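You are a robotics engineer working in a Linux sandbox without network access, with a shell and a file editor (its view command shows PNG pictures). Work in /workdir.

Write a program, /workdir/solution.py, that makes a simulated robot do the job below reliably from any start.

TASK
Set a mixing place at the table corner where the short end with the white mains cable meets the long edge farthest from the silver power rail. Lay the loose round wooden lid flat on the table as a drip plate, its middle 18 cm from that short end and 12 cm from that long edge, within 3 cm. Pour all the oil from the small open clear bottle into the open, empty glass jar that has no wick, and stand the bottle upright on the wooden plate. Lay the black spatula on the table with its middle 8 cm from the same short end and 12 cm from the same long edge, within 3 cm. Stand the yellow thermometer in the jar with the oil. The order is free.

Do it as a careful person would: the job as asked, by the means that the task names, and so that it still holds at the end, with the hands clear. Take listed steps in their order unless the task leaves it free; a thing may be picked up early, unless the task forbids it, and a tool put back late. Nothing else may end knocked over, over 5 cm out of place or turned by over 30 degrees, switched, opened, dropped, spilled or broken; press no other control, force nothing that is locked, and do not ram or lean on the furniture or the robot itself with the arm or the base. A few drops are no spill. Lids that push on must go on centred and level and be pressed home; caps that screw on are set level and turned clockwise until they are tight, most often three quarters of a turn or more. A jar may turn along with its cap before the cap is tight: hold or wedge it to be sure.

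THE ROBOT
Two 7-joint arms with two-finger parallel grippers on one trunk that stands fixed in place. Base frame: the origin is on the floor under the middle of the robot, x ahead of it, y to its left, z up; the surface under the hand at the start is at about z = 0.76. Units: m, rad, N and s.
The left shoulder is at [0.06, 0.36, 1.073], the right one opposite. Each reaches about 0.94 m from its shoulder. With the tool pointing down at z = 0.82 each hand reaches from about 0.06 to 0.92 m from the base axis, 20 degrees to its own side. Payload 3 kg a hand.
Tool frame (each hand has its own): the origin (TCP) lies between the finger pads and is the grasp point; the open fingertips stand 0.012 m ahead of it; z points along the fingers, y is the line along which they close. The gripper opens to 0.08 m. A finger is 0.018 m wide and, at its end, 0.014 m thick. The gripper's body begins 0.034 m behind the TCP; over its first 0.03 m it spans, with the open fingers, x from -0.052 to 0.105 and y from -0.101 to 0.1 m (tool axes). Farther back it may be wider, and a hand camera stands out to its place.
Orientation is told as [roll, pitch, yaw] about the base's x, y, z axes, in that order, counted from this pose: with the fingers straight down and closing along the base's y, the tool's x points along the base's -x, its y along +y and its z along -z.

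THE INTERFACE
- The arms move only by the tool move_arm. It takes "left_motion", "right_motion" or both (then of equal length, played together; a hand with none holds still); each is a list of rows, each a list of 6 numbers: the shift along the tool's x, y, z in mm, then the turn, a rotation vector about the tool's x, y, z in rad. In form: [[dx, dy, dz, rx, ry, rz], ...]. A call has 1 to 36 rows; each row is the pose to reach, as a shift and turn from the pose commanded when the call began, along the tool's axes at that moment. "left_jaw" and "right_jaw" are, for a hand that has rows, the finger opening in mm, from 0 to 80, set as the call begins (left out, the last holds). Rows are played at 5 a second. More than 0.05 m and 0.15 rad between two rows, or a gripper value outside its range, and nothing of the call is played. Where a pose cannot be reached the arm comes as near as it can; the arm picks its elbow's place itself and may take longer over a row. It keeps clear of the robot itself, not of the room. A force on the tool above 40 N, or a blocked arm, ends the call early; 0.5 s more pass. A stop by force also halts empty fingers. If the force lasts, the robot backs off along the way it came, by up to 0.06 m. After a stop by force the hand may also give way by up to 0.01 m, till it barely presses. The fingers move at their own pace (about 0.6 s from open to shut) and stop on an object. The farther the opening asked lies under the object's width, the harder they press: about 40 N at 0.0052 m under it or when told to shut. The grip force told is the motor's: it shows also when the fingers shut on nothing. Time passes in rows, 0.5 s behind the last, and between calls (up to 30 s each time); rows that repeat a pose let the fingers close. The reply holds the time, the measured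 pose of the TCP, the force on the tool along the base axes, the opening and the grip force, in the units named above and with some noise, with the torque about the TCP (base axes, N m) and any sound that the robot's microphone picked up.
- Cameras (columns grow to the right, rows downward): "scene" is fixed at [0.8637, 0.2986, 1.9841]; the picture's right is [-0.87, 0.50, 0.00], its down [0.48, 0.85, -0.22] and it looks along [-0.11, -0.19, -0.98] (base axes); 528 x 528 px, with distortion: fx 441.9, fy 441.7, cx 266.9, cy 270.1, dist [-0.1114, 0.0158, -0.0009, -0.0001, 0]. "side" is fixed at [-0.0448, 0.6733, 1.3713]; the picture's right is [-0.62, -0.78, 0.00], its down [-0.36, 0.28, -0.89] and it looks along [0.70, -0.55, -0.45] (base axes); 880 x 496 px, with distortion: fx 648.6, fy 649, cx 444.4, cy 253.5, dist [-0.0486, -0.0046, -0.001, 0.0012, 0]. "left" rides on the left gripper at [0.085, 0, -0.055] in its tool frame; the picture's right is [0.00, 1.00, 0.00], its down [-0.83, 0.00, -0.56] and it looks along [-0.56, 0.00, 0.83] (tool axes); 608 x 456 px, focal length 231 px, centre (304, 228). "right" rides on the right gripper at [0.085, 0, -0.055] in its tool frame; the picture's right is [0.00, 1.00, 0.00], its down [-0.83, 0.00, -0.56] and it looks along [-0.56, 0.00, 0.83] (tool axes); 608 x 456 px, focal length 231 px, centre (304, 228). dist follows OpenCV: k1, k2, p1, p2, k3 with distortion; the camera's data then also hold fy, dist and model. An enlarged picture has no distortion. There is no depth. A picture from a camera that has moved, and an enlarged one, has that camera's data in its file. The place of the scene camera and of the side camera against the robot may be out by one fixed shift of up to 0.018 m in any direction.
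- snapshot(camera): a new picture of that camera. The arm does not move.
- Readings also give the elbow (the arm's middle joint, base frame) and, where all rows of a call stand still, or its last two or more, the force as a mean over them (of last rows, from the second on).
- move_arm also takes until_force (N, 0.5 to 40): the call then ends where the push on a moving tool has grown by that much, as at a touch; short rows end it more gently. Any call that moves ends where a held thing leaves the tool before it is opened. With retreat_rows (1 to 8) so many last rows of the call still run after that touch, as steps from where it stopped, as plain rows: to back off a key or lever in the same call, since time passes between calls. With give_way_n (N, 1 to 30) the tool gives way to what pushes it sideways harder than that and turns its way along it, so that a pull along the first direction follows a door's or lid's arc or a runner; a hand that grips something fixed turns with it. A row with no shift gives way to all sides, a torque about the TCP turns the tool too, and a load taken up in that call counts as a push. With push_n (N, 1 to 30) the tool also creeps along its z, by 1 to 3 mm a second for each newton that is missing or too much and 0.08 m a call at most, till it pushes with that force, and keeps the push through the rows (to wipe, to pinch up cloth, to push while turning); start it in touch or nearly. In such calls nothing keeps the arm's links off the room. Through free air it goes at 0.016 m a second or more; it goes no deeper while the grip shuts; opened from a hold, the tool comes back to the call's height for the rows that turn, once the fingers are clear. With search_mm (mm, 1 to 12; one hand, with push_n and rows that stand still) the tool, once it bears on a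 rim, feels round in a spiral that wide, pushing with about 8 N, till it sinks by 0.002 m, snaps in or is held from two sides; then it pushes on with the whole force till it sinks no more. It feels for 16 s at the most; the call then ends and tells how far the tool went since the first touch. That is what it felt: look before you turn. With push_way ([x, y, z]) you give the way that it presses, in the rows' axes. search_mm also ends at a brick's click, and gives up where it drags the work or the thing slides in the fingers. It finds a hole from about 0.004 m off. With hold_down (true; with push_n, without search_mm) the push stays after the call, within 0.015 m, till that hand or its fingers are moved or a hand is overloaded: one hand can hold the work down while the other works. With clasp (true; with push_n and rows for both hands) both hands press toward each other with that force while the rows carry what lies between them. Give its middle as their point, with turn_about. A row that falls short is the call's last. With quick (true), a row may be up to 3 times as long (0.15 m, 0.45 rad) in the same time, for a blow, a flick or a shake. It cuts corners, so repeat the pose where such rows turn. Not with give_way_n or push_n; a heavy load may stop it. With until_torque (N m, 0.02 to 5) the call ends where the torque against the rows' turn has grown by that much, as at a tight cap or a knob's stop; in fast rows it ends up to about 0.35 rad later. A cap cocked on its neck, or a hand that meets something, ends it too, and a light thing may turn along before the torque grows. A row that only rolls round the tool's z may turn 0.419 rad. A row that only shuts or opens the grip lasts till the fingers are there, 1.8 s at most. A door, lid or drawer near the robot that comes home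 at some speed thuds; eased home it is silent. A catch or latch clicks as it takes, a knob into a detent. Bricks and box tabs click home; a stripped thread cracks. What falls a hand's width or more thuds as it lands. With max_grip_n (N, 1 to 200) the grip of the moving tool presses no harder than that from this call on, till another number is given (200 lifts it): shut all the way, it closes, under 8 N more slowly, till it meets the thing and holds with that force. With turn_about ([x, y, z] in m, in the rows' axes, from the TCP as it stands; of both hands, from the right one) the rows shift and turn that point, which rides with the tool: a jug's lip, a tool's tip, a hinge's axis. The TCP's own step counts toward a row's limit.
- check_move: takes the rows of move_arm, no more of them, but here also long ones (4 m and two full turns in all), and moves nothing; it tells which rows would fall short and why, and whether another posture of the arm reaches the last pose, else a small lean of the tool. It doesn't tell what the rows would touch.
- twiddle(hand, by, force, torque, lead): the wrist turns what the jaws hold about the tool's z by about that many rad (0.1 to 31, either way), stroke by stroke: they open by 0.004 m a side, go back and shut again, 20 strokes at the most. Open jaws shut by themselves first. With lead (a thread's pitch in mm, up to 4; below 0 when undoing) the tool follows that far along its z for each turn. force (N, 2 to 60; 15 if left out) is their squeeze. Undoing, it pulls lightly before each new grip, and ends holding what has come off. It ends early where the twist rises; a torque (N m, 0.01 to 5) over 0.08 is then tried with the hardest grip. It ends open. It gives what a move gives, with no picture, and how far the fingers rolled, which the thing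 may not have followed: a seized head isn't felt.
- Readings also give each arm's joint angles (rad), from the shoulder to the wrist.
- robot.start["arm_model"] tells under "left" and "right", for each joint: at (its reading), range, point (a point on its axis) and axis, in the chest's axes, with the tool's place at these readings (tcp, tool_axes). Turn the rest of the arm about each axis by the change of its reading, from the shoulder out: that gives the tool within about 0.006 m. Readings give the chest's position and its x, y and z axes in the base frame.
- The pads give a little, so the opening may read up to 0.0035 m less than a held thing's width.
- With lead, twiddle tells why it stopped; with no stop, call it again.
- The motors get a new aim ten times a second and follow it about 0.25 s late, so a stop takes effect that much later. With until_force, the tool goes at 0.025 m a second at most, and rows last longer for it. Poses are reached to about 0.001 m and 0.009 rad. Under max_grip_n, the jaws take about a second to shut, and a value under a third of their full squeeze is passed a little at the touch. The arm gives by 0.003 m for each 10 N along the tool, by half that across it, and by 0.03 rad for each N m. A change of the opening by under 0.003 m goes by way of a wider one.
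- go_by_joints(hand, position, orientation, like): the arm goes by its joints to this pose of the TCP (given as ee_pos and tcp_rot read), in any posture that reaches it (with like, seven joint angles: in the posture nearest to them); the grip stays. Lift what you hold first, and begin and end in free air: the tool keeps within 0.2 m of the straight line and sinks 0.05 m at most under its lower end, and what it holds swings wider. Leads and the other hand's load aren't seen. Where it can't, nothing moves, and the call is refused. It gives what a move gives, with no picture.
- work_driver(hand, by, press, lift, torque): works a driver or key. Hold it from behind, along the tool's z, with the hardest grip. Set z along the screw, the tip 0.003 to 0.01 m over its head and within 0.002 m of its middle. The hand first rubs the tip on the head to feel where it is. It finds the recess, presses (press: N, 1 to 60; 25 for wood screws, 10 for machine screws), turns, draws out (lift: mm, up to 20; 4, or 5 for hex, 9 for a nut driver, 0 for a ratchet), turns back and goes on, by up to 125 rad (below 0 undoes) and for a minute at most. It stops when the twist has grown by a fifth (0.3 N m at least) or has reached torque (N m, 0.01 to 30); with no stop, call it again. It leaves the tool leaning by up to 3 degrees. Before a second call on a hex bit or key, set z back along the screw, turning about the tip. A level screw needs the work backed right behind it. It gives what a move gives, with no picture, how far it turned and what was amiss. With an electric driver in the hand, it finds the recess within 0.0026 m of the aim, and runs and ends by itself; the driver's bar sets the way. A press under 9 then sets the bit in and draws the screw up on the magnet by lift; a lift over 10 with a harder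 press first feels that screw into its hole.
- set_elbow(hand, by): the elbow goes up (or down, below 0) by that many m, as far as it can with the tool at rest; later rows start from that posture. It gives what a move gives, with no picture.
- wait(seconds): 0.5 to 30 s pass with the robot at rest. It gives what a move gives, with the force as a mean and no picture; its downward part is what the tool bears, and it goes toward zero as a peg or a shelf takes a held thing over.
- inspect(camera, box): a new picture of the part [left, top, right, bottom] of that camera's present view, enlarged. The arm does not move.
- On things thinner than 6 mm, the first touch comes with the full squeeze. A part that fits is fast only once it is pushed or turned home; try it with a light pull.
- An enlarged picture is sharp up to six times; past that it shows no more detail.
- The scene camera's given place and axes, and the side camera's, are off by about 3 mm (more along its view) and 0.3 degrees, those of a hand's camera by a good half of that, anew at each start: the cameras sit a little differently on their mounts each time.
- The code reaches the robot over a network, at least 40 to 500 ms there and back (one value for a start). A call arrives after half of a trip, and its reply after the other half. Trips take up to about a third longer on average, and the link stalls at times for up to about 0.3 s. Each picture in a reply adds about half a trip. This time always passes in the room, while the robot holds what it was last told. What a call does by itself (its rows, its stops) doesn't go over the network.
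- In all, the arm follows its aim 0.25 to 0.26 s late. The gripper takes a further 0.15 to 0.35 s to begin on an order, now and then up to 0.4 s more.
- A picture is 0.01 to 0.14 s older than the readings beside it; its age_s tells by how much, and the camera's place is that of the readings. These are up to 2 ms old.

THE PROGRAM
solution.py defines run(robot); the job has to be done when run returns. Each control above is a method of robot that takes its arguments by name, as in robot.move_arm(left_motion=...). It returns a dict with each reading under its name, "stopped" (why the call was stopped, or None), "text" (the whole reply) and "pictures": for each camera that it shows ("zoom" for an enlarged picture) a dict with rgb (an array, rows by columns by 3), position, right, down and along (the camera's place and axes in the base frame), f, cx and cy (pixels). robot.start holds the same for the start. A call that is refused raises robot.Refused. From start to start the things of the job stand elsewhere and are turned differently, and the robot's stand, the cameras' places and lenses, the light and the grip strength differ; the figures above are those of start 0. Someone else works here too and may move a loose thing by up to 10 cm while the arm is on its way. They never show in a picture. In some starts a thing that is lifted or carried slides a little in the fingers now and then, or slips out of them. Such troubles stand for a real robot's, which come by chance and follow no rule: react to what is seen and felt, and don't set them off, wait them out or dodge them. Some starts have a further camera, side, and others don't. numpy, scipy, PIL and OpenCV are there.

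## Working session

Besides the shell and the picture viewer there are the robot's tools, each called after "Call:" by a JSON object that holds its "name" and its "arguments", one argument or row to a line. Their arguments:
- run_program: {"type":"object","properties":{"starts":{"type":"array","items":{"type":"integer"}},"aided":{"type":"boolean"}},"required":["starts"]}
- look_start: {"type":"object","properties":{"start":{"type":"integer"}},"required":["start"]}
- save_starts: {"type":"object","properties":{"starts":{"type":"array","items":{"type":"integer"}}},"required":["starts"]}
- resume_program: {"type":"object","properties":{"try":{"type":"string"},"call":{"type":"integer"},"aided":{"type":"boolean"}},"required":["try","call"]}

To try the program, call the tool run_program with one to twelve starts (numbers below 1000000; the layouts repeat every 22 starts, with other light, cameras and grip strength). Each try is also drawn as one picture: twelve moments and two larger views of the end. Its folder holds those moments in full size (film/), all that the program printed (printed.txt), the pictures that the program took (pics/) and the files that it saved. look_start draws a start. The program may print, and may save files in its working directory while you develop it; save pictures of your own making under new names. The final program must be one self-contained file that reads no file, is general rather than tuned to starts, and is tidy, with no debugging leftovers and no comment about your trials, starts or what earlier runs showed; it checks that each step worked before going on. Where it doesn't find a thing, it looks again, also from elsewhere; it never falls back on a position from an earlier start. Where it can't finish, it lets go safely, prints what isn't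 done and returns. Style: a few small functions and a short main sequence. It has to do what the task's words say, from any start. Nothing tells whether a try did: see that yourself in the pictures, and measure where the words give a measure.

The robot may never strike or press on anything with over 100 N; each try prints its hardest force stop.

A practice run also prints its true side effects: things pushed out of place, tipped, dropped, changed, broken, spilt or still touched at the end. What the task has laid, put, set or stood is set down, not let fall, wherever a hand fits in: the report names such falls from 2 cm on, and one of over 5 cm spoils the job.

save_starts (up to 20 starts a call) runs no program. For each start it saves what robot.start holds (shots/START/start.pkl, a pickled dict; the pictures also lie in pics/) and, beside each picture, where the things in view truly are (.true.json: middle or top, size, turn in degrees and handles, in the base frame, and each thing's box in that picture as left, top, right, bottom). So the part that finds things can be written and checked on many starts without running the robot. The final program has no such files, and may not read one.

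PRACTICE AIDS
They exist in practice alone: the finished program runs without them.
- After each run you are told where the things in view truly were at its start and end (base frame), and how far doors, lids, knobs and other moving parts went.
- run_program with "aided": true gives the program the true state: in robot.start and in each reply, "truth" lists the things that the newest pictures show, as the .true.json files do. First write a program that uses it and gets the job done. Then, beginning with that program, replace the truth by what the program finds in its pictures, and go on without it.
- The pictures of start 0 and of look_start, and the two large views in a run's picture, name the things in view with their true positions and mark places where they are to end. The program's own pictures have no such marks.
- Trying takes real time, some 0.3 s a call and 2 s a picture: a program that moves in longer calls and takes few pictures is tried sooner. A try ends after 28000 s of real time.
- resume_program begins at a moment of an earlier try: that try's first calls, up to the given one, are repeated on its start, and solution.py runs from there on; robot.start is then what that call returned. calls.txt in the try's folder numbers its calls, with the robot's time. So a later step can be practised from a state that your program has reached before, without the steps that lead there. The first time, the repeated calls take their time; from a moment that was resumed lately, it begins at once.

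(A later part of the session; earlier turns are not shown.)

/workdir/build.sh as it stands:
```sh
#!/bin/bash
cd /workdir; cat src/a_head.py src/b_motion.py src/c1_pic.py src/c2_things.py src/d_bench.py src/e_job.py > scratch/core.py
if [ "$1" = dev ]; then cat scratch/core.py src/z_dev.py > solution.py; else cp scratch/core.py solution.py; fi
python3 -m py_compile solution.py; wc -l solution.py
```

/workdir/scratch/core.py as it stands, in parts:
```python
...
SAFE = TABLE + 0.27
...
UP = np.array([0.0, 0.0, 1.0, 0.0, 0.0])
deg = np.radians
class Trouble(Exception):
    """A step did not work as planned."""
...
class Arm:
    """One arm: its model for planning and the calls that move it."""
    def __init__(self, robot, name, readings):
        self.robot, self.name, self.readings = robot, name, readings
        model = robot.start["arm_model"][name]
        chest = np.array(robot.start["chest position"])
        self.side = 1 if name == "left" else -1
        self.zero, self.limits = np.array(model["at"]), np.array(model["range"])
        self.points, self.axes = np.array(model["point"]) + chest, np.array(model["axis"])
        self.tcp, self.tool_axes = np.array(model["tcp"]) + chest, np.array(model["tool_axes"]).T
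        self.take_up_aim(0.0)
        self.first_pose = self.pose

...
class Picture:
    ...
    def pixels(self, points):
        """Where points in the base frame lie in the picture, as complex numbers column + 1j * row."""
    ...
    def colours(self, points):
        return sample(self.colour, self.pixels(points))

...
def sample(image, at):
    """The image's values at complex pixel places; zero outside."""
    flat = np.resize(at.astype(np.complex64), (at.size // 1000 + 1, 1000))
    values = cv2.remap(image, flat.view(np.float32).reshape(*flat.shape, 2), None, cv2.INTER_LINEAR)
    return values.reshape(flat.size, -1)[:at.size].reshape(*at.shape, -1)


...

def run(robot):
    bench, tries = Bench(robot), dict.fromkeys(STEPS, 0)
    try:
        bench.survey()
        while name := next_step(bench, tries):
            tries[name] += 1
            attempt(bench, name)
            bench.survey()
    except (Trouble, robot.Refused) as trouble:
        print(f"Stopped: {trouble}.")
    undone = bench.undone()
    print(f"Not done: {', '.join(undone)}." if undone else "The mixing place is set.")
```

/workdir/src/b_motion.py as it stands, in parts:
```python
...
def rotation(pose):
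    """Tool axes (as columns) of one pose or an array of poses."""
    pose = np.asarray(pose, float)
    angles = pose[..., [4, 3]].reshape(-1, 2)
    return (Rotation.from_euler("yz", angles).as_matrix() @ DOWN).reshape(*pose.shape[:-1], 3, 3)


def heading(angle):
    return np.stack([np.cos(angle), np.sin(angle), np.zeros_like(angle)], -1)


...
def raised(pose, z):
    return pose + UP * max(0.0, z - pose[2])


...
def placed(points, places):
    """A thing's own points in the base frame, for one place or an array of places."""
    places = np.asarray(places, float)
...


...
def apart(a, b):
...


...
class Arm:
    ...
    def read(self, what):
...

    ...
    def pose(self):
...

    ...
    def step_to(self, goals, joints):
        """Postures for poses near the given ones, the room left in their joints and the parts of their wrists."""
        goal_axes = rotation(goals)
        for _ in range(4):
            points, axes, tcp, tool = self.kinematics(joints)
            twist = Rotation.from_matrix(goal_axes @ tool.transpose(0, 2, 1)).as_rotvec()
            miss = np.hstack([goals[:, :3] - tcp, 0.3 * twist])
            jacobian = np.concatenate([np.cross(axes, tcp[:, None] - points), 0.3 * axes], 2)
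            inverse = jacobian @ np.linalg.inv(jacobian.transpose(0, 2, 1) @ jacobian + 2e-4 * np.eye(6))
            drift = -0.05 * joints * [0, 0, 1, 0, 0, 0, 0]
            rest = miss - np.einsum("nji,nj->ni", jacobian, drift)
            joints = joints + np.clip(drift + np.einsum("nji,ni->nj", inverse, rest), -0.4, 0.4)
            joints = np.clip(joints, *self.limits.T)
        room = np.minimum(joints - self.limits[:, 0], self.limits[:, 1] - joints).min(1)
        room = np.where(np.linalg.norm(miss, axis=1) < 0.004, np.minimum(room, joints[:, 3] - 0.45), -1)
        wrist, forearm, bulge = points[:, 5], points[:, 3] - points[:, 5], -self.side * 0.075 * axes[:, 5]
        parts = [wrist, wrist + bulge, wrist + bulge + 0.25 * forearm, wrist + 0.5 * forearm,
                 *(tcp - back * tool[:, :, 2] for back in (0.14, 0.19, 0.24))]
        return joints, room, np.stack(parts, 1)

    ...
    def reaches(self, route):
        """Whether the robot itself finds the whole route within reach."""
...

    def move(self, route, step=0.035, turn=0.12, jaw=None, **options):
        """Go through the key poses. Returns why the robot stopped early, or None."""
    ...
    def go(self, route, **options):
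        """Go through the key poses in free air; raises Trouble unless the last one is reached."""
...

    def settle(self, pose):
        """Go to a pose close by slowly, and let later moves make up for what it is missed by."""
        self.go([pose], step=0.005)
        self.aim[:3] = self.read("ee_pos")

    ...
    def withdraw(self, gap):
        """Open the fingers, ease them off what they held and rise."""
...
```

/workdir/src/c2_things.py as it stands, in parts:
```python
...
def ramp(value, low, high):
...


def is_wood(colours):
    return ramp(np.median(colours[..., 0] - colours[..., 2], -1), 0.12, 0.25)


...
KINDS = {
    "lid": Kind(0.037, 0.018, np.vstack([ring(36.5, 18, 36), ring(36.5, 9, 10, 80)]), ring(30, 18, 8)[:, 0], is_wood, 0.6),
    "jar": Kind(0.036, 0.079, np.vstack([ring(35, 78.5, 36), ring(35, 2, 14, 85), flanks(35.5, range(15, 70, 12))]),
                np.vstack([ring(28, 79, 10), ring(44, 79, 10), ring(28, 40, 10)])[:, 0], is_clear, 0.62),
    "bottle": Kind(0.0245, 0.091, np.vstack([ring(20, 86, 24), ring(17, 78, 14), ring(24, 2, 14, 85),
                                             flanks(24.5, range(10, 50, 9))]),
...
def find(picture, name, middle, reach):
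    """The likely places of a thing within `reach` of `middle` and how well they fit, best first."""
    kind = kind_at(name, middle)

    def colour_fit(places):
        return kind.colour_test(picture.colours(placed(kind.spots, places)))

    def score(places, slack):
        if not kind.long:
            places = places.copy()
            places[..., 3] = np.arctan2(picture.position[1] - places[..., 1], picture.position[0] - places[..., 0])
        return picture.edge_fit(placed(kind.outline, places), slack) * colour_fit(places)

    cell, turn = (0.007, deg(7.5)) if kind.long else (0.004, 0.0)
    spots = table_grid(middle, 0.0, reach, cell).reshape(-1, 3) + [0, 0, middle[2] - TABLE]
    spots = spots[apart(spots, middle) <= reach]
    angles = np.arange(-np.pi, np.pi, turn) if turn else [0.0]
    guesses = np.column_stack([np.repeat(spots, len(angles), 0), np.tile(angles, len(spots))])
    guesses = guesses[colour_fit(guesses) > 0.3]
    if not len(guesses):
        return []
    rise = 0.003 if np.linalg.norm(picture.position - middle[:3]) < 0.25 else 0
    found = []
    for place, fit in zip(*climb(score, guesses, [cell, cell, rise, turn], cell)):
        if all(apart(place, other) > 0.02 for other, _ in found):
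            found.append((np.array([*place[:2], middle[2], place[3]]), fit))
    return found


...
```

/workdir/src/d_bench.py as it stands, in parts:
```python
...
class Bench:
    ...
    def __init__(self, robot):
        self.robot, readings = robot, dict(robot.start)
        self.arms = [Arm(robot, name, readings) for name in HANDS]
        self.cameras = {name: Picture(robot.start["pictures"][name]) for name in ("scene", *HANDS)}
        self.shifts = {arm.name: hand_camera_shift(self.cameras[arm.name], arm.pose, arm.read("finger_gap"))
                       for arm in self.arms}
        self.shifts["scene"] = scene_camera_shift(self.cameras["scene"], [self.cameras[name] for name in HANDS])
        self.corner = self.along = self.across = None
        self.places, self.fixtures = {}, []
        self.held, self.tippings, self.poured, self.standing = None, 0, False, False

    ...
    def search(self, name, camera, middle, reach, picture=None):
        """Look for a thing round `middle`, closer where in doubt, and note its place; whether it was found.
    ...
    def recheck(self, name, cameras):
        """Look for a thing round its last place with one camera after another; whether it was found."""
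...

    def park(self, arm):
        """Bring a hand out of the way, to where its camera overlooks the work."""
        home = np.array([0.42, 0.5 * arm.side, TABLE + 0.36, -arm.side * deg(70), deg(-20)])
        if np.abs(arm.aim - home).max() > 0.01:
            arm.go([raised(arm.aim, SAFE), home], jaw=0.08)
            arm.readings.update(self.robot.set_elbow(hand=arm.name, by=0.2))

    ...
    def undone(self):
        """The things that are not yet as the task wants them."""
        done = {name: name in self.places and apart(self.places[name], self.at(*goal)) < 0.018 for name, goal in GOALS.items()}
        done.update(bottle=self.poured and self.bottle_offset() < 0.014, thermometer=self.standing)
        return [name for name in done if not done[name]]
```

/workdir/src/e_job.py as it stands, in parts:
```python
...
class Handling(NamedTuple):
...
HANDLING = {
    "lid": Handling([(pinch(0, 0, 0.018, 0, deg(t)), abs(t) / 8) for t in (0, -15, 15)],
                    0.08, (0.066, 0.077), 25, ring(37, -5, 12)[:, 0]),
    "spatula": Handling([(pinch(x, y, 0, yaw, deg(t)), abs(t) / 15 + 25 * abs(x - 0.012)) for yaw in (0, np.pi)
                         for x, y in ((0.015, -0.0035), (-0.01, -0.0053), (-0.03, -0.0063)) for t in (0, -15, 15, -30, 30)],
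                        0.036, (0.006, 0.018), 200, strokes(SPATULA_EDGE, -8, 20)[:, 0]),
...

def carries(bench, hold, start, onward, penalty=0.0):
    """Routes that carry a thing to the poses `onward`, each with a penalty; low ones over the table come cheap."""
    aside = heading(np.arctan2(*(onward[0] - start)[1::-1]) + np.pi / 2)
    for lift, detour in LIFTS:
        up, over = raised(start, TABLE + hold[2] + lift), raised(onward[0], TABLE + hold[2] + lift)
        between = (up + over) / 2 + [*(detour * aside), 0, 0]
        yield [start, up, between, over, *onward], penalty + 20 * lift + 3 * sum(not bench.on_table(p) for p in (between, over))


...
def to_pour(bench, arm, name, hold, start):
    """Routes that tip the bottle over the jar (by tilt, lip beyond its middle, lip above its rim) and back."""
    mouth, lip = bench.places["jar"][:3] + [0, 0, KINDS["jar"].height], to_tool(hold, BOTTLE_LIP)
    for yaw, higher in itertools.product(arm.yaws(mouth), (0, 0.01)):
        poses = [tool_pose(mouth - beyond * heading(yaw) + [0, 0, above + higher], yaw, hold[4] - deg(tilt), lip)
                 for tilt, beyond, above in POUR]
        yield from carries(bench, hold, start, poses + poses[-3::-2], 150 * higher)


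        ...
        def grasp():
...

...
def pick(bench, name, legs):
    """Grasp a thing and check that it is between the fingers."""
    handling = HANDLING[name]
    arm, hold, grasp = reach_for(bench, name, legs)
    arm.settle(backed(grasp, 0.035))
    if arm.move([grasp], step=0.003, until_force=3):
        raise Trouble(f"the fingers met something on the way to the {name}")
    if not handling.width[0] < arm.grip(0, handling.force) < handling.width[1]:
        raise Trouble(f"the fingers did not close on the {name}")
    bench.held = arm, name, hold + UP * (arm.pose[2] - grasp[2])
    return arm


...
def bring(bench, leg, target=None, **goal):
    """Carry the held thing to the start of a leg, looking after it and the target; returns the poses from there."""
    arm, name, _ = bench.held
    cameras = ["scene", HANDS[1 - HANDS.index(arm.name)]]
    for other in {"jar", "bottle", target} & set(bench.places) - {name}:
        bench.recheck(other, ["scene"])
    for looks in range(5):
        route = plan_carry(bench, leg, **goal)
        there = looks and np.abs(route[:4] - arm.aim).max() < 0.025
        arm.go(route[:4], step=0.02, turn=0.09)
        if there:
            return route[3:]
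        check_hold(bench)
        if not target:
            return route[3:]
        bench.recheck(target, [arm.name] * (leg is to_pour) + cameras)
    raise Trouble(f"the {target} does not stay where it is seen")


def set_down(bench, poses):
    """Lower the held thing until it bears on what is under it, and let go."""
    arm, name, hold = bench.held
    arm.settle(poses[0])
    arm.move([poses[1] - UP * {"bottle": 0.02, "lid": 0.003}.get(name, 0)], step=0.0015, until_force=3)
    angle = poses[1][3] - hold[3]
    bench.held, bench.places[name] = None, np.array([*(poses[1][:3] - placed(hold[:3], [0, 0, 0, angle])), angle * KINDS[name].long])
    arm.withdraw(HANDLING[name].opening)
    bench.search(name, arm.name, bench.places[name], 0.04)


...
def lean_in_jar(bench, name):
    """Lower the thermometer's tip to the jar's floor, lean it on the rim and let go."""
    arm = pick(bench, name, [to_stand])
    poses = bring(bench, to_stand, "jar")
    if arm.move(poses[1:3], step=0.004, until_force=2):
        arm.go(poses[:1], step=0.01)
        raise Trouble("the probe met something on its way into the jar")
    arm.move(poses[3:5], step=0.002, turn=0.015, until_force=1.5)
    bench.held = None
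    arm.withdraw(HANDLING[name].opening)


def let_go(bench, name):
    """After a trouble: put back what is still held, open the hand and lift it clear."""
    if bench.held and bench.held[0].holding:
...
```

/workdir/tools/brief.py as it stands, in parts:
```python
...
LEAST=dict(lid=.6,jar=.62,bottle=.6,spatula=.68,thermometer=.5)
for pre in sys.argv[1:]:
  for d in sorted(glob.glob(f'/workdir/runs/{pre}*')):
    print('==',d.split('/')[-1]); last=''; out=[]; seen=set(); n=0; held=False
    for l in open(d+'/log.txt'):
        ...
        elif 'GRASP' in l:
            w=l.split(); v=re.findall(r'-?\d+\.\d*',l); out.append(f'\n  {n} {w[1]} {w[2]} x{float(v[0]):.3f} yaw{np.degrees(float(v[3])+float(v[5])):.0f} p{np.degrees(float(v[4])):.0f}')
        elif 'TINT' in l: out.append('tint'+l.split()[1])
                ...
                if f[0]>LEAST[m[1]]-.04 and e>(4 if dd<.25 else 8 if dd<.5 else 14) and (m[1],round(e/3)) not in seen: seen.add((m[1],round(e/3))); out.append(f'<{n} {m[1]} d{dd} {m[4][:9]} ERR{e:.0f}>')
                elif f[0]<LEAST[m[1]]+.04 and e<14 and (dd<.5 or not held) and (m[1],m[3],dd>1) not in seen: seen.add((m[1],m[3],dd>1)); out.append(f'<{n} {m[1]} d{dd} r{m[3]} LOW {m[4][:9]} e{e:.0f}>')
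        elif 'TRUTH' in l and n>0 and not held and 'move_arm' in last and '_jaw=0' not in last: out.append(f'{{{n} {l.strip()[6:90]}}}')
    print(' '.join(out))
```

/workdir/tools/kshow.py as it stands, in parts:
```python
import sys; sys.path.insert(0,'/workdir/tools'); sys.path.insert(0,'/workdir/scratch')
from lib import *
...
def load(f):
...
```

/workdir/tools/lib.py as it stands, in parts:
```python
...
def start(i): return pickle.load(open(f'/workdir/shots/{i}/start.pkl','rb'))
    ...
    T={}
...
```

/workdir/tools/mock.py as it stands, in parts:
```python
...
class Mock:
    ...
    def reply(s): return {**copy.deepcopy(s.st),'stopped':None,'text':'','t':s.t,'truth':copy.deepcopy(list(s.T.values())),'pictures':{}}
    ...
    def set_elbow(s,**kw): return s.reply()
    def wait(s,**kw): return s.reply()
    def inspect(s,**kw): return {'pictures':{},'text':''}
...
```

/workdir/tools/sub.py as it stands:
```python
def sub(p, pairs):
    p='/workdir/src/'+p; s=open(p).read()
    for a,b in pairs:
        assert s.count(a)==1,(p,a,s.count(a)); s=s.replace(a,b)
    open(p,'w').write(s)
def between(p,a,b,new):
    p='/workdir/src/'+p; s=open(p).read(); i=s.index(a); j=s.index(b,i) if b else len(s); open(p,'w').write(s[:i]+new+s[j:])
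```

```bash
cd /workdir && python3 tools/brief.py 016_start6 016_start21 | cut -c1-700; python3 tools/brief.py 016_start1 016_start20 | grep -oE '==.*|<[^>]*>|tint[-0-9.]*' | tr '\n' ' '; echo; tail -n 8 runs/016_start6/log.txt | cut -c1-330
```

```text
== 016_start6

  7 lid right x0.000 yaw72 p0 [14 gap 0.0724] [20 touch z 0.775] 
  27 !! TROUBLE no free way to grasp the spatula 
  29 bottle left x0.002 yaw-93 p52 [36 gap 0.0385] [hold 1.33 0.7,0.,-4.5 -0.d] tint0.056 [hold 1.26 0.4,-0.2,-2.6 -0.d] tint0.006 [hold 1.18 0.7,-0.5,-0. -0.d] [61 touch z 0.8536] {62 oil bottle [0.443, -0.063, 0.822] y72.0 t0} <68 bottle d1.28 r0.02 LOW 0.61 e1> 
  72 spatula left x0.015 yaw-46 p0 <76 spatula d0.15 1.10 ERR5> [79 gap 0.0107] 
  84 84 t=161.6 move_arm  left[33] p[0.6253, 0.0856, 0.8929] r[-0.003, -0.003, -0.799] F[0.0, -0.3, 0.8] gap 0.0002 g19.2 STOPPED stopped in row 8 (left hand): the held thing left the tool; the commanded pose is now the measured one 
  84 !! TROUBLE the left hand did not get there: stopped in row 8 (left hand): the held thing left the tool; the commanded pose is now the measured one 
  94 spatula left x0.015 yaw-46 p0 [101 gap 0.0102] <102 jar d1.25 0.59/0.36 ERR76> {110 spatula [0.375, -0.144, 0.764] y-68.0 t4} 
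  120 thermometer left x0.000 yaw-43 p8 [127 gap 0.0445] [hold 0.91 1.9,0.2,-0.7 2.5d] {140 thermometer [0.517, 0.062, 0.843] y-154.0 t139} 
  143 !! TROUBLE the left hand did not get there: out of reach
== 016_start21

  7 lid right x0.000 yaw64 p0 [14 gap 0.0724] 
  18 18 t=36.2 move_arm  right[18] p[0.5731, -0.1058, 0.8067] r[0.002, 0.002, 1.08] F[-0.5, 0.4, -0.6] gap 0.0544 g0.1 STOPPED stopped in row 9 (right hand): the held thing left the tool; the commanded pose is now the measured one {18 wooden lid [0.619, -0.145, 0.771] y-138.0 t0} 
  18 !! TROUBLE the right hand did not get there: stopped in row 9 (right hand): the held thing left the tool; the commanded pose is now the measured one 
  25 spatula left x0.015 yaw-45 p15 [32 gap 0.0098] 
  36 36 t=69.8 move_arm  left[20] p[0.6011, 0.1354, 0.8077] r[-0.002, 0.26, -1.1] F[-0.5, -0.2, 0.1] gap 0.0001 g29.9 STOPPED stopped in row 7 (left hand): the held thing left the tool; the commanded pose is now the measured one 
  36 !! TROUBLE the left hand did not get there: stopped in row 7 (left hand): the held thing left the tool; the commanded pose is now the measured one 
  43 lid right x0.000 yaw66 p0 [50 gap 0.0723] [56 touch z 0.7765] <60 lid d0.34 r0.04 LOW 0.58/0.09 e1> 
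  65 bottle left x0.002 yaw-193 p62 [72 gap 0.0388] [hold 1.24 1.5,0.2,-4.5 -0.d] tint0.044 [hold 1.28 1.5,0.5,-4.1 -0.d] tint-0.012 [hold 1.13 1.9,-0.2,-4.5 -0.d] [97 touch z 0.8527] {98 oil bottle [0.434, -0.005, 0.822] y16.0 t0} 
  108 spatula left x0.015 yaw-45 p30 [115 gap 0.0097] {122 spatula [0.367, -0.072, 0.764] y-67.0 t4} 
  132 thermometer left x0.000 yaw-43 p8 [139 gap 0.0447] [hold 0.95 -3.,-0.2,-4.1 1.9d] [153 touch z 0.9071] {154 thermometer [0.516, 0.139, 0.843] y-146.0 t138}
== 016_start15 <36 bottle d1.26 0.73/0.66 ERR121> tint0.042 tint-0.009 <88 bottle d1.29 r0.02 LOW 0.61 e3> == 016_start16 tint0.057 tint-0.006 <94 bottle d1.45 r0.02 LOW 0.45/0.38 e5> == 016_start17 <32 spatula d0.16 1.06 ERR6> <63 jar d0.24 0.87/0.79 ERR84> tint0.049 tint-0.002 <92 bottle d1.38 r0.02 LOW 0.44/0.37 e0> <101 thermometer d0.16 0.96 ERR7> == 016_start18 <37 bottle d1.3 0.71/0.63 ERR122> tint0.051 tint-0.004 == 016_start19 tint0.036 tint-0.007 == 016_start20 <24 lid d0.34 r0.04 LOW 0.33 e11> tint0.062 tint0.002 
139 t=262.9 move_arm until_force=1.5 left[25] p[0.535, 0.0294, 0.8987] r[0.002, -0.754, -1.084] F[0.5, 0.6, 0.3] gap 0.0446 g26.0 q[-0.312, 0.552, 1.019, 2.133, 2.046, -0.068, -2.679]
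      TRUTH thermometer [0.517, 0.065, 0.845] y-153.0 t141
140 t=265.1 move_arm left_jaw=66.0 max_grip_n=200 left[7] p[0.535, 0.0295, 0.8987] r[0.002, -0.754, -1.084] F[0.7, 0.3, -0.6] gap 0.0657 g0.1 q[-0.312, 0.552, 1.019, 2.133, 2.046, -0.068, -2.679]
      TRUTH thermometer [0.517, 0.062, 0.843] y-154.0 t139
141 t=267.2 move_arm  left[8] p[0.5281, 0.042, 0.9136] r[0.004, -0.754, -1.084] F[0.1, 0.6, 0.4] gap 0.0657 g0.1 q[-0.447, 0.548, 1.152, 2.183, 1.993, -0.101, -2.641]
142 t=269.4 move_arm  left[8] p[0.5142, 0.0663, 1.0301] r[0.004, -0.754, -1.084] F[0.5, -0.3, -0.7] gap 0.0657 g0.2 q[-0.827, 0.761, 1.669, 2.115, 2.164, -0.504, -2.909]
143 t=271.2 move_arm left_jaw=80.0 left[15] p[0.4924, 0.1604, 1.0498] r[0.005, -0.668, -1.11] F[1.5, 0.8, 0.4] gap 0.0795 g0.1 q[-1.164, 0.606, 1.693, 2.11, 2.808, -0.574, -3.637]
   TROUBLE the left hand did not get there: out of reach
```

```bash
cd /workdir && python3 tools/kshow.py 016_start20:024 016_start21:060 016_start17:063,092_find_bott,101 016_start6:088
```

```text
(no output)
```

View /workdir/view/a.png

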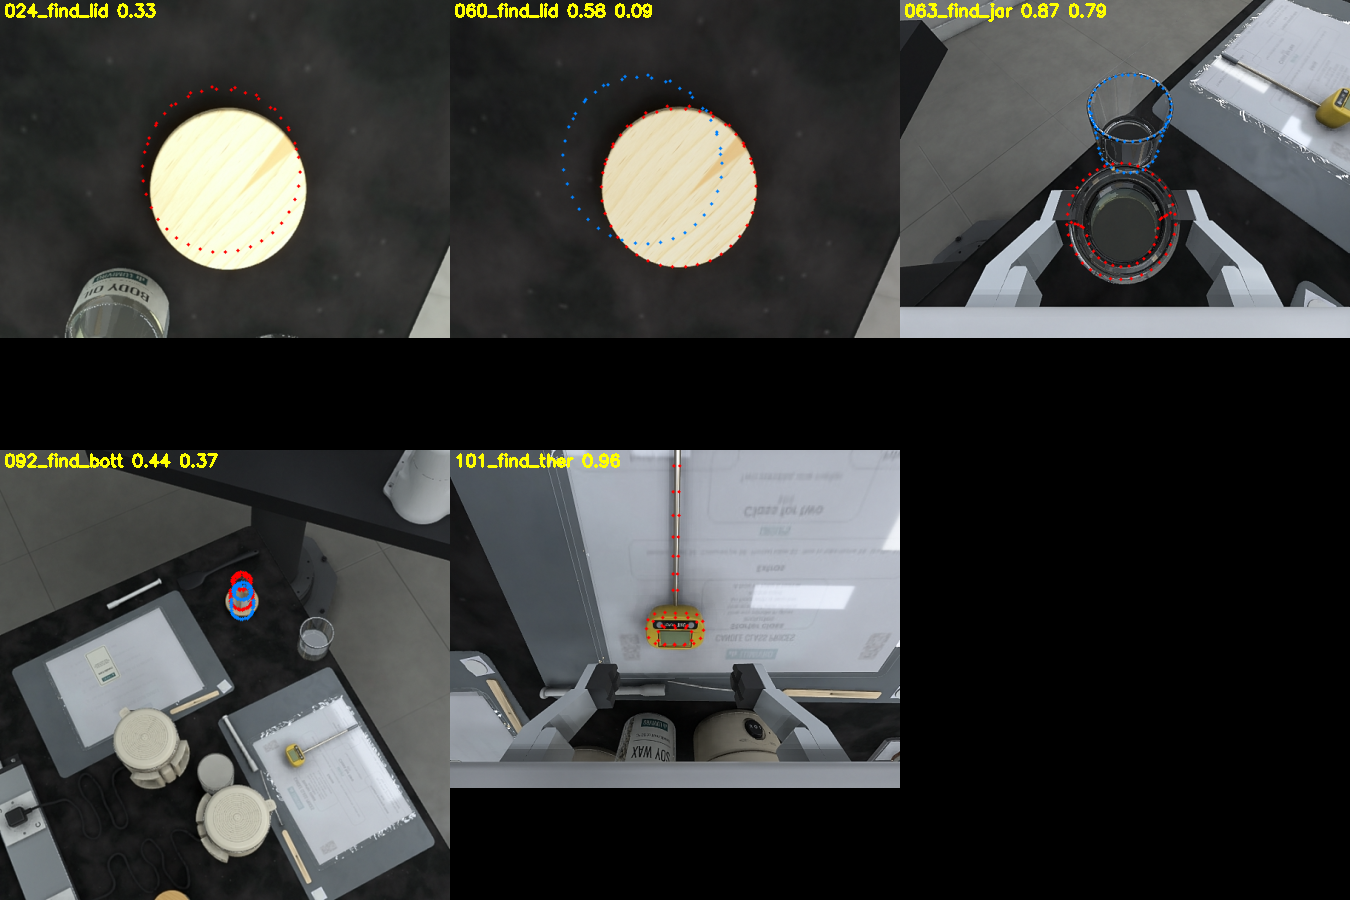

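```bash
cd /workdir && python3 tools/brief.py 016_start1 016_start20 | grep -oE '==.*|\{[^}]*\}' | cut -c1-40 | tr '\n' ' '; python3 - <<'EOF'
import sys; sys.path.insert(0,'/workdir/tools')
from sub import *
sub('c2_things.py',[('''    return ramp(np.median(colours[..., 0] - colours[..., 2], -1), 0.12, 0.25)
''','''    washed_out = ramp(colours.mean(-1), 5.3, 5.5)
    return ramp(np.median((colours[..., 0] - colours[..., 2]) * (1 + 2 * washed_out), -1), 0.12, 0.25)
'''),
('''rise = 0.003 if np.linalg.norm(picture.position - middle[:3]) < 0.25 else 0''','''rise = 0.003 if np.linalg.norm(picture.position - middle[:3]) < 0.25 and not kind.long else 0''')])
sub('b_motion.py',[('''        room = np.where(np.linalg.norm(miss, axis=1) < 0.004, np.minimum(room, joints[:, 3] - 0.45), -1)
''','''        bent = np.minimum(joints[:, 3] - 0.45, joints[:, 5] + 0.05)
        room = np.where(np.linalg.norm(miss, axis=1) < 0.004, np.minimum(room, bent), -1)
'''),
('''    def settle(self''','''    def swing_to(self, pose):
        """Go to a pose high above the table by the joints, into a posture like the first one."""
        self.move([raised(self.aim, SAFE + 0.12)])
        self.readings.update(self.robot.go_by_joints(
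            hand=self.name, position=pose[:3].tolist(), orientation=[0.0, pose[4], pose[3]], like=self.zero.tolist()))
        self.aim, self.aim_axes = pose.copy(), rotation(pose)

    def settle(self''')])
sub('d_bench.py',[('''            arm.go([raised(arm.aim, SAFE), home], jaw=0.08)
''','''            route = [raised(arm.aim, SAFE), home]
            if not arm.reaches(route) or arm.move(route, jaw=0.08):
                arm.swing_to(home)
'''),
('''        self.places, self.fixtures = {}, []
''','''        self.places, self.fixtures, self.set_down = {}, [], set()
'''),
('''        return [name for name in done if not done[name]]''','''        return [name for name in done if not (done[name] and name in self.set_down)]''')])
sub('e_job.py',[('''    bench.held = arm, name, hold + UP * (arm.pose[2] - grasp[2])
''','''    bench.held = arm, name, hold + UP * (arm.pose[2] - grasp[2])
    bench.set_down.discard(name)
'''),
('''    arm.withdraw(HANDLING[name].opening)
    bench.search(name, arm.name, bench.places[name], 0.04)
''','''    bench.set_down.add(name)
    arm.withdraw(HANDLING[name].opening)
    bench.search(name, arm.name, bench.places[name], 0.04)
'''),
('''    bench.held = None
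    arm.withdraw(HANDLING[name].opening)


def let_go''','''    bench.held = None
    bench.set_down.add(name)
    arm.withdraw(HANDLING[name].opening)


def let_go'''),
('''def carries(bench, hold, start, onward, penalty=0.0):
    """Routes that carry a thing to the poses `onward`, each with a penalty; low ones over the table come cheap."""''','''def carries(bench, hold, start, onward, penalty=0.0, height_cost=20):
    """Routes that carry a thing to the poses `onward`, each with a penalty; low ones over the table come cheap."""'''),
('penalty + 20 * lift +','penalty + height_cost * lift +'),
('poses + poses[-3::-2], 150 * higher)','poses + poses[-3::-2], 150 * higher, height_cost=80)'),
('''        bench.recheck(target, [arm.name] * (leg is to_pour) + cameras)
''','''        if leg is not to_pour:
            bench.recheck(target, cameras)
        elif not bench.recheck(target, [arm.name, *cameras]):
            raise Trouble(f"the {target} is not where it was")
''')])
p='/workdir/tools/mock.py'; s=open(p).read()
s=s.replace('''    def wait(s''','''    def go_by_joints(s,**kw): return s.reply()
    def wait(s''')
open(p,'w').write(s)
EOF
./build.sh dev; cat > tools/regress.py <<'EOF'
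import sys; sys.path.insert(0,'/workdir/tools')
from kshow import *
N={"lid": "wooden lid", "jar": "candle jar", "bottle": "oil bottle", "thermometer": "thermometer", "spatula": "spatula"}
name=sys.argv[1]; res={}
for f in sorted(sum((glob.glob(f'/workdir/runs/{p}*/k_*_find_{name[:4]}.pkl') for p in sys.argv[2:]),[])):
    k=load(f); P=k['picture']; t=k['truth'].get(N[name])
    if not t: continue
    p=np.array(t['centre'])
    if name=='thermometer': p=p-0.069*heading(deg(t['yaw'])-np.pi/2)
    d=np.linalg.norm(P.position-p); key=('near' if d<.25 else 'mid' if d<.5 else 'other hand' if d<1 else 'scene')+(' wide' if k['reach']>.2 else '')
    if k['reach']>.2 and '006' not in f: continue
    r=find(P,name,k['middle'],k['reach'])
    T=[(fit,1000*apart(pl,p)) for pl,fit in r if apart(pl,p)<.016]; F=[fit for pl,fit in r if apart(pl,p)>=.016]
    if apart(k['middle'],p)<k['reach']: res.setdefault(key,[]).append((T[0] if T else (0,0))+(max(F,default=0),f[14:-14]))
for key,v in res.items():
    v.sort(); a=np.array([x[:3] for x in v]); w=max(v,key=lambda x:x[2])
    print(f'{key}: n={len(v)} fit med {np.median(a[:,0]):.2f} err med {np.median(a[:,1]):.1f} max {a[:,1].max():.1f} false max {w[2]:.2f} ({w[3]}); lowest',[f'{x[0]:.2f} {x[3]}' for x in v[:3]])
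EOF
echo; for n in lid thermometer spatula; do echo $n; OMP_NUM_THREADS=1 python3 tools/regress.py $n 015 016; done
```

```text
== 016_start15 {42 spatula [0.33, -0.107, 0.764] y-48.0 {111 thermometer [0.489, 0.076, 0.831] y == 016_start16 {47 spatula [0.363, -0.074, 0.764] y-48. {118 thermometer [0.531, 0.129, 0.843] y == 016_start17 {44 spatula [0.409, -0.041, 0.764] y-48. {121 thermometer [0.537, 0.196, 0.843] y == 016_start18 {85 oil bottle [0.44, 0.001, 0.822] y-16 {116 thermometer [0.515, 0.092, 0.843] y == 016_start19 {42 spatula [0.566, -0.241, 0.764] y-2.0 {113 thermometer [0.505, -0.014, 0.843]  == 016_start20 {44 spatula [0.403, -0.04, 0.764] y-48.0 {116 thermometer [0.524, 0.13, 0.843] y- 1170 solution.py

lid
scene wide: n=12 fit med 1.08 err med 2.2 max 4.3 false max 0.00 (016_start6/k_00); lowest ['1.03 016_start6/k_00', '1.03 015_start11/k_00', '1.04 016_start16/k_00']
mid: n=26 fit med 1.09 err med 1.6 max 6.8 false max 0.14 (016_start20/k_02); lowest ['0.00 015_start14/k_02', '0.45 016_start6/k_02', '0.83 016_start15/k_02']
near: n=13 fit med 1.02 err med 1.4 max 2.2 false max 0.51 (015_start14/k_01); lowest ['0.96 016_start19/k_01', '1.00 016_start17/k_01', '1.01 015_start11/k_01']
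scene: n=74 fit med 1.06 err med 1.8 max 8.7 false max 0.32 (016_start16/k_09); lowest ['0.00 015_start14/k_08', '0.00 016_start15/k_07', '0.00 016_start17/k_07']
thermometer
scene: n=40 fit med 0.81 err med 2.6 max 5.5 false max 0.00 (016_start16/k_053); lowest ['0.70 016_start16/k_053', '0.70 016_start16/k_098', '0.73 016_start16/k_030']
mid: n=12 fit med 0.90 err med 2.4 max 5.2 false max 0.00 (015_start11/k_103); lowest ['0.89 015_start11/k_103', '0.89 016_start19/k_094', '0.90 016_start18/k_097']
near: n=12 fit med 0.92 err med 0.9 max 4.1 false max 0.00 (016_start16/k_103); lowest ['0.89 016_start16/k_103', '0.89 016_start18/k_099', '0.90 015_start13/k_101']
scene wide: n=10 fit med 0.80 err med 2.4 max 5.3 false max 0.00 (015_start12/k_006); lowest ['0.74 015_start12/k_006', '0.75 015_start13/k_006', '0.78 016_start17/k_006']
spatula
scene: n=51 fit med 0.98 err med 2.1 max 4.1 false max 0.68 (016_start20/k_027); lowest ['0.92 015_start11/k_097', '0.92 015_start11/k_130', '0.93 015_start11/k_053']
mid: n=26 fit med 1.03 err med 1.3 max 5.3 false max 0.74 (015_start12/k_032); lowest ['0.89 016_start19/k_045', '0.89 015_start12/k_049', '0.89 015_start11/k_050']
near: n=14 fit med 1.02 err med 1.9 max 6.3 false max 0.67 (015_start12/k_034); lowest ['0.92 015_start13/k_032', '0.95 016_start18/k_032', '0.98 016_start21/k_112']
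scene wide: n=10 fit med 1.09 err med 2.3 max 3.7 false max 0.73 (015_start13/k_006); lowest ['0.94 016_start6/k_006', '0.98 015_start14/k_006', '1.02 016_start18/k_006']
```

```bash
cd /workdir && cat > scratch/c4.py <<'EOF'
import sys; sys.path.insert(0,'/workdir/tools')
from kshow import *
for f in sorted(glob.glob('/workdir/runs/01[56]*/k_0[12]*_find_lid.pkl')):
    k=load(f); P=k['picture']; p=np.array([*k['truth']['wooden lid']['centre'][:2],.76,0])
    if np.linalg.norm(P.position-p[:3])>.5: continue
    pts=placed(KINDS['lid'].spots,p); c=P.colours(pts); raw=sample(P.data['rgb'],P.pixels(pts))
    if is_wood(c)<1 or c.mean()>5.35: print(f[14:-13],np.median(raw,0),np.median(P.data['rgb'],(0,1)),f'rb {np.median(c[:,0]-c[:,2]):.2f} mean {c.mean():.2f} wood {is_wood(c):.2f}')
EOF
OMP_NUM_THREADS=1 python3 scratch/c4.py
```

```text
015_start11/k_027 [255. 239. 187.] [42. 40. 37.] rb 0.20 mean 5.46 wood 1.00
015_start12/k_026 [247.5 226.  183.5] [40. 37. 37.] rb 0.22 mean 5.43 wood 1.00
015_start13/k_024 [254.5 241.5 190. ] [42. 40. 38.] rb 0.20 mean 5.47 wood 1.00
015_start14/k_011 [237.5 218.  173.5] [216. 214. 206.] rb 0.30 mean 5.42 wood 1.00
015_start14/k_026 [254. 254. 254.] [63. 63. 63.] rb 0.00 mean 5.58 wood 0.00
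016_start15/k_024 [255. 255. 213.] [52. 48. 46.] rb 0.08 mean 5.53 wood 1.00
016_start16/k_027 [242. 238. 204.] [44. 43. 41.] rb 0.12 mean 5.47 wood 1.00
016_start17/k_024 [255.  253.5 216.5] [41. 43. 46.] rb 0.24 mean 5.53 wood 1.00
016_start18/k_024 [161.5 150.5 119. ] [22. 21. 20.] rb 0.24 mean 5.03 wood 0.90
016_start19/k_024 [252.5 255.  217.5] [45. 47. 47.] rb 0.18 mean 5.51 wood 1.00
016_start20/k_024 [251. 254. 219.] [47. 47. 45.] rb 0.10 mean 5.53 wood 1.00
016_start6/k_024 [255.  251.5 213.5] [52. 47. 43.] rb 0.02 mean 5.53 wood 0.00
```

```bash
cd /workdir && python3 - <<'EOF'
import sys; sys.path.insert(0,'/workdir/tools')
from sub import *
sub('c2_things.py',[('''    washed_out = ramp(colours.mean(-1), 5.3, 5.5)
    return ramp(np.median((colours[..., 0] - colours[..., 2]) * (1 + 2 * washed_out), -1), 0.12, 0.25)
''','''    """Warm in colour, or too overexposed to tell."""
    return np.maximum(ramp(np.median(colours[..., 0] - colours[..., 2], -1), 0.12, 0.25),
                      0.75 * ramp(np.median(colours.mean(-1), -1), 5.35, 5.45))
''')])
EOF
./build.sh dev; OMP_NUM_THREADS=1 python3 tools/regress.py lid 015 016 | cut -c1-200; cp solution.py scratch/keep.py; python3 - <<'EOF'
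s=open('/workdir/scratch/core.py').read()
s+='''
def run(robot):
    import pickle
    st=pickle.loads(bytes.fromhex("%s")); robot.start.update({k:v for k,v in st.items() if k not in robot.start})
    arm=Arm(robot,"left",dict(robot.start)); home=np.array([0.42,0.5,1.12,-deg(70),deg(-20)])
    print(arm.read("joint angles"), arm.reaches([home]))
    arm.swing_to(home); print(arm.readings["text"][:600])
    arm.go([home+[0.05,0,0,0,0]]); print(arm.read("ee_pos"),arm.read("tcp_rot"),arm.read("joint angles"))
'''
import pickle
st=pickle.load(open('/workdir/shots/6/start.pkl','rb')); open('/workdir/solution.py','w').write(s%pickle.dumps({'arm_model':st['arm_model']}).hex() if False else s.replace('"%s"','"'+pickle.dumps({'arm_model':st['arm_model']}).hex()+'"'))
EOF
tail -n 4 runs/016_start6/calls.txt | cut -c1-150
```

```text
1171 solution.py
scene wide: n=12 fit med 1.08 err med 2.2 max 4.3 false max 0.34 (016_start20/k_00); lowest ['1.03 016_start6/k_00', '1.03 015_start11/k_00', '1.04 016_start16/k_00']
mid: n=26 fit med 1.08 err med 1.6 max 2.9 false max 0.31 (015_start14/k_00); lowest ['0.58 016_start21/k_06', '0.74 016_start16/k_02', '0.75 016_start15/k_02']
near: n=13 fit med 1.02 err med 1.4 max 2.2 false max 0.37 (016_start19/k_01); lowest ['0.96 016_start19/k_01', '1.01 016_start17/k_01', '1.01 015_start11/k_01']
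scene: n=74 fit med 1.06 err med 1.8 max 13.2 false max 0.36 (016_start20/k_07); lowest ['0.00 016_start17/k_07', '0.00 016_start21/k_08', '0.00 015_start14/k_08']
140 265.1 s move_arm
141 267.2 s move_arm
142 269.4 s move_arm
143 271.2 s move_arm
```

Call:
{"name": "resume_program", "arguments": {
  "try": "016_start6",
  "call": 143,
  "aided": true
}}

```text
start 6: the program ran to its end; ended at 280 s after 4 calls; force stops 0; side effects: none; picture: runs/017_start6/film.png
truly, at the start (base frame, m): wooden lid middle [0.644, -0.233, 0.771], turned -135.0 degrees; class table top [1.167, 0.346, 0.76], turned -135.0 degrees; oil bottle middle [0.592, 0.022, 0.805], turned 71.0 degrees; candle jar middle [0.506, 0.079, 0.8], turned -42.0 degrees; spatula middle [0.621, 0.095, 0.765], turned -45.0 degrees; thermometer middle [0.702, 0.19, 0.775], turned -135.0 degrees; jar top [0.506, 0.079, 0.77], turned -42.0 degrees; bottle stand middle [1.178, 0.171, 0.78], turned 130.0 degrees; probe cap middle [0.649, 0.242, 0.766], turned -135.0 degrees; wick tube middle [0.496, -0.314, 0.766], turned -132.0 degrees; melter lid middle [0.839, -0.136, 0.938], turned -127.0 degrees; laminated menu middle [0.686, -0.264, 0.761], turned -43.0 degrees; laminated guide middle [0.689, -0.266, 0.762], turned -44.0 degrees; care card middle [0.681, -0.318, 0.762], turned -43.0 degrees; work mat middle [0.698, -0.265, 0.76], turned -43.0 degrees; wick sticker middle [0.644, -0.049, 0.762], turned -121.0 degrees
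truly, at the end (base frame, m): wooden lid middle [0.442, -0.07, 0.768], turned -140.0 degrees; class table top [1.167, 0.346, 0.76], turned -135.0 degrees; oil bottle middle [0.443, -0.063, 0.822], turned 72.0 degrees; candle jar middle [0.506, 0.079, 0.8], turned -42.0 degrees; spatula middle [0.375, -0.144, 0.764], turned -68.0 degrees; thermometer middle [0.517, 0.062, 0.843], turned -154.0 degrees; jar top [0.506, 0.079, 0.77], turned -42.0 degrees; bottle stand middle [1.178, 0.171, 0.78], turned 130.0 degrees; wick tube middle [0.496, -0.314, 0.766], turned -132.0 degrees
truly, parts that move: melter handle turns from 0 (shut) to 132 (open) degrees: 0 at the start, 0 to 0 on the way, 0 at the end; melter handle turns from 0 (shut) to 132 (open) degrees: 0 at the start, 0 to 0 on the way, 0 at the end; melter handle turns from 0 (shut) to 132 (open) degrees: 0 at the start, 0 to 0 on the way, 0 at the end; melter heat switch turns from 0 (shut) to 14 (open) degrees: -0 at the start, -0 to -0 on the way, -0 at the end
[-1.164  0.606  1.693  2.11   2.808 -0.574 -3.637] False
t: 278.3
left_ee_pos: [0.4199, 0.5002, 1.1202]
left_tcp_rot: [0.0, -0.351, -1.218]
left_contact_force: [1.3, 0.0, 0.3]
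left_wrist_torque: [-0.04, 0.01, 0.04]
left_finger_gap: 0.0796
left_grip_force: 0.2
left_joint angles: [0.937, -1.347, -1.025, 2.409, -0.733, 1.524, -0.883]
left_elbow: [-0.0601, 0.643, 1.1844]
right_ee_pos: [0.4214, -0.4986, 1.1203]
right_tcp_rot: [0.005, -0.347, 1.222]
right_contact_force: [-0.2, -0.6, 0.2]
right_wrist_torque: [-0.01, -0.01, -0.04]
right_finger_gap: 0.0798
right_grip_force: 0.1
right_joint angles: [-0.164, -0.527, -0.311, 2.459, 0.204, 1.23, -1.728]
right_el
[0.4698 0.4997 1.1193] [ 0.    -0.351 -1.22 ] [ 1.072 -1.265 -1.098  2.297 -0.757  1.473 -0.88 ]
```

```bash
cd /workdir && sed -i 's/colours\[..., 2\], -1), 0.12, 0.25),$/colours[..., 2], -1), 0.1, 0.2),/' src/c2_things.py && grep -n -A3 'def is_wood' src/c2_things.py && python3 - <<'EOF'
p='/workdir/tools/brief.py'; s=open(p).read()
s=s.replace("""        elif 'TRUTH' in l and n>0 and not held and 'move_arm' in last and '_jaw=0' not in last: out.append(f'{{{n} {l.strip()[6:90]}}}')
""","""        elif 'TRUTH' in l:
            for nm,c in re.findall(r'([a-z][a-z ]+) \\[(.*?)\\]',l[12:]):
                c=np.array(eval(c)); mine=held and cur in nm
                if nm in pos and not mine and np.linalg.norm(c-pos[nm])>(0.006 if not(cur=='thermometer'==nm and c[2]>.82) else 0.04): out.append(f'{{{n} MOVED {nm} {np.round(c-pos[nm],3)} t{re.search(nm+r".*? t(-?[0-9.]+)",l)[1]}}}')
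                pos[nm]=c
""").replace("n=0; held=False","n=0; held=False; pos={}; cur='-'").replace("w=l.split(); v=","w=l.split(); cur=w[1]; v=")
s=s.replace("    print(' '.join(out))","""    txt=' '.join(out)
    if SHORT: txt=' '.join(re.findall(r'\\{[^}]*\\}|<[^>]*>|\\d+ !! [^\\n]{0,110}|STOPPED[^\\n]{0,100}',txt))+' tints '+' '.join(re.findall(r'tint(\\S+)',txt))
    print(txt)""").replace("for pre in sys.argv[1:]:","SHORT='-s' in sys.argv\nfor pre in [a for a in sys.argv[1:] if a!='-s']:")
s=s.replace("print('==',d.split('/')[-1]);","print('==',d.split('/')[-1],end=' ');")
s=s.replace("elif f[0]<LEAST[m[1]]+.04 and e<14 and","elif f[0]<LEAST[m[1]]+.04 and e<14 and not(m[1]=='bottle' and m[3]=='0.02') and")
open(p,'w').write(s)
EOF
python3 tools/brief.py -s 016_start21 016_start6; ./build.sh dev
```

```text
31:def is_wood(colours):
32-    """Warm in colour, or too overexposed to tell."""
33-    return np.maximum(ramp(np.median(colours[..., 0] - colours[..., 2], -1), 0.1, 0.2),
34-                      0.75 * ramp(np.median(colours.mean(-1), -1), 5.35, 5.45))
== 016_start21 STOPPED stopped in row 9 (right hand): the held thing left the tool; the commanded pose is now the measured {18 MOVED wooden lid [-0.024  0.018  0.   ] t0} 18 !! TROUBLE the right hand did not get there: stopped in row 9 (right hand): the held thing left the tool; the com STOPPED stopped in row 7 (left hand): the held thing left the tool; the commanded pose is now the measured  36 !! TROUBLE the left hand did not get there: stopped in row 7 (left hand): the held thing left the tool; the comma <60 lid d0.34 r0.04 LOW 0.58/0.09 e1> tints 0.044 -0.012
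== 016_start6 27 !! TROUBLE no free way to grasp the spatula  <76 spatula d0.15 1.10 ERR5> STOPPED stopped in row 8 (left hand): the held thing left the tool; the commanded pose is now the measured  84 !! TROUBLE the left hand did not get there: stopped in row 8 (left hand): the held thing left the tool; the comma <102 jar d1.25 0.59/0.36 ERR76> 143 !! TROUBLE the left hand did not get there: out of reach tints 0.056 0.006
1171 solution.py
```

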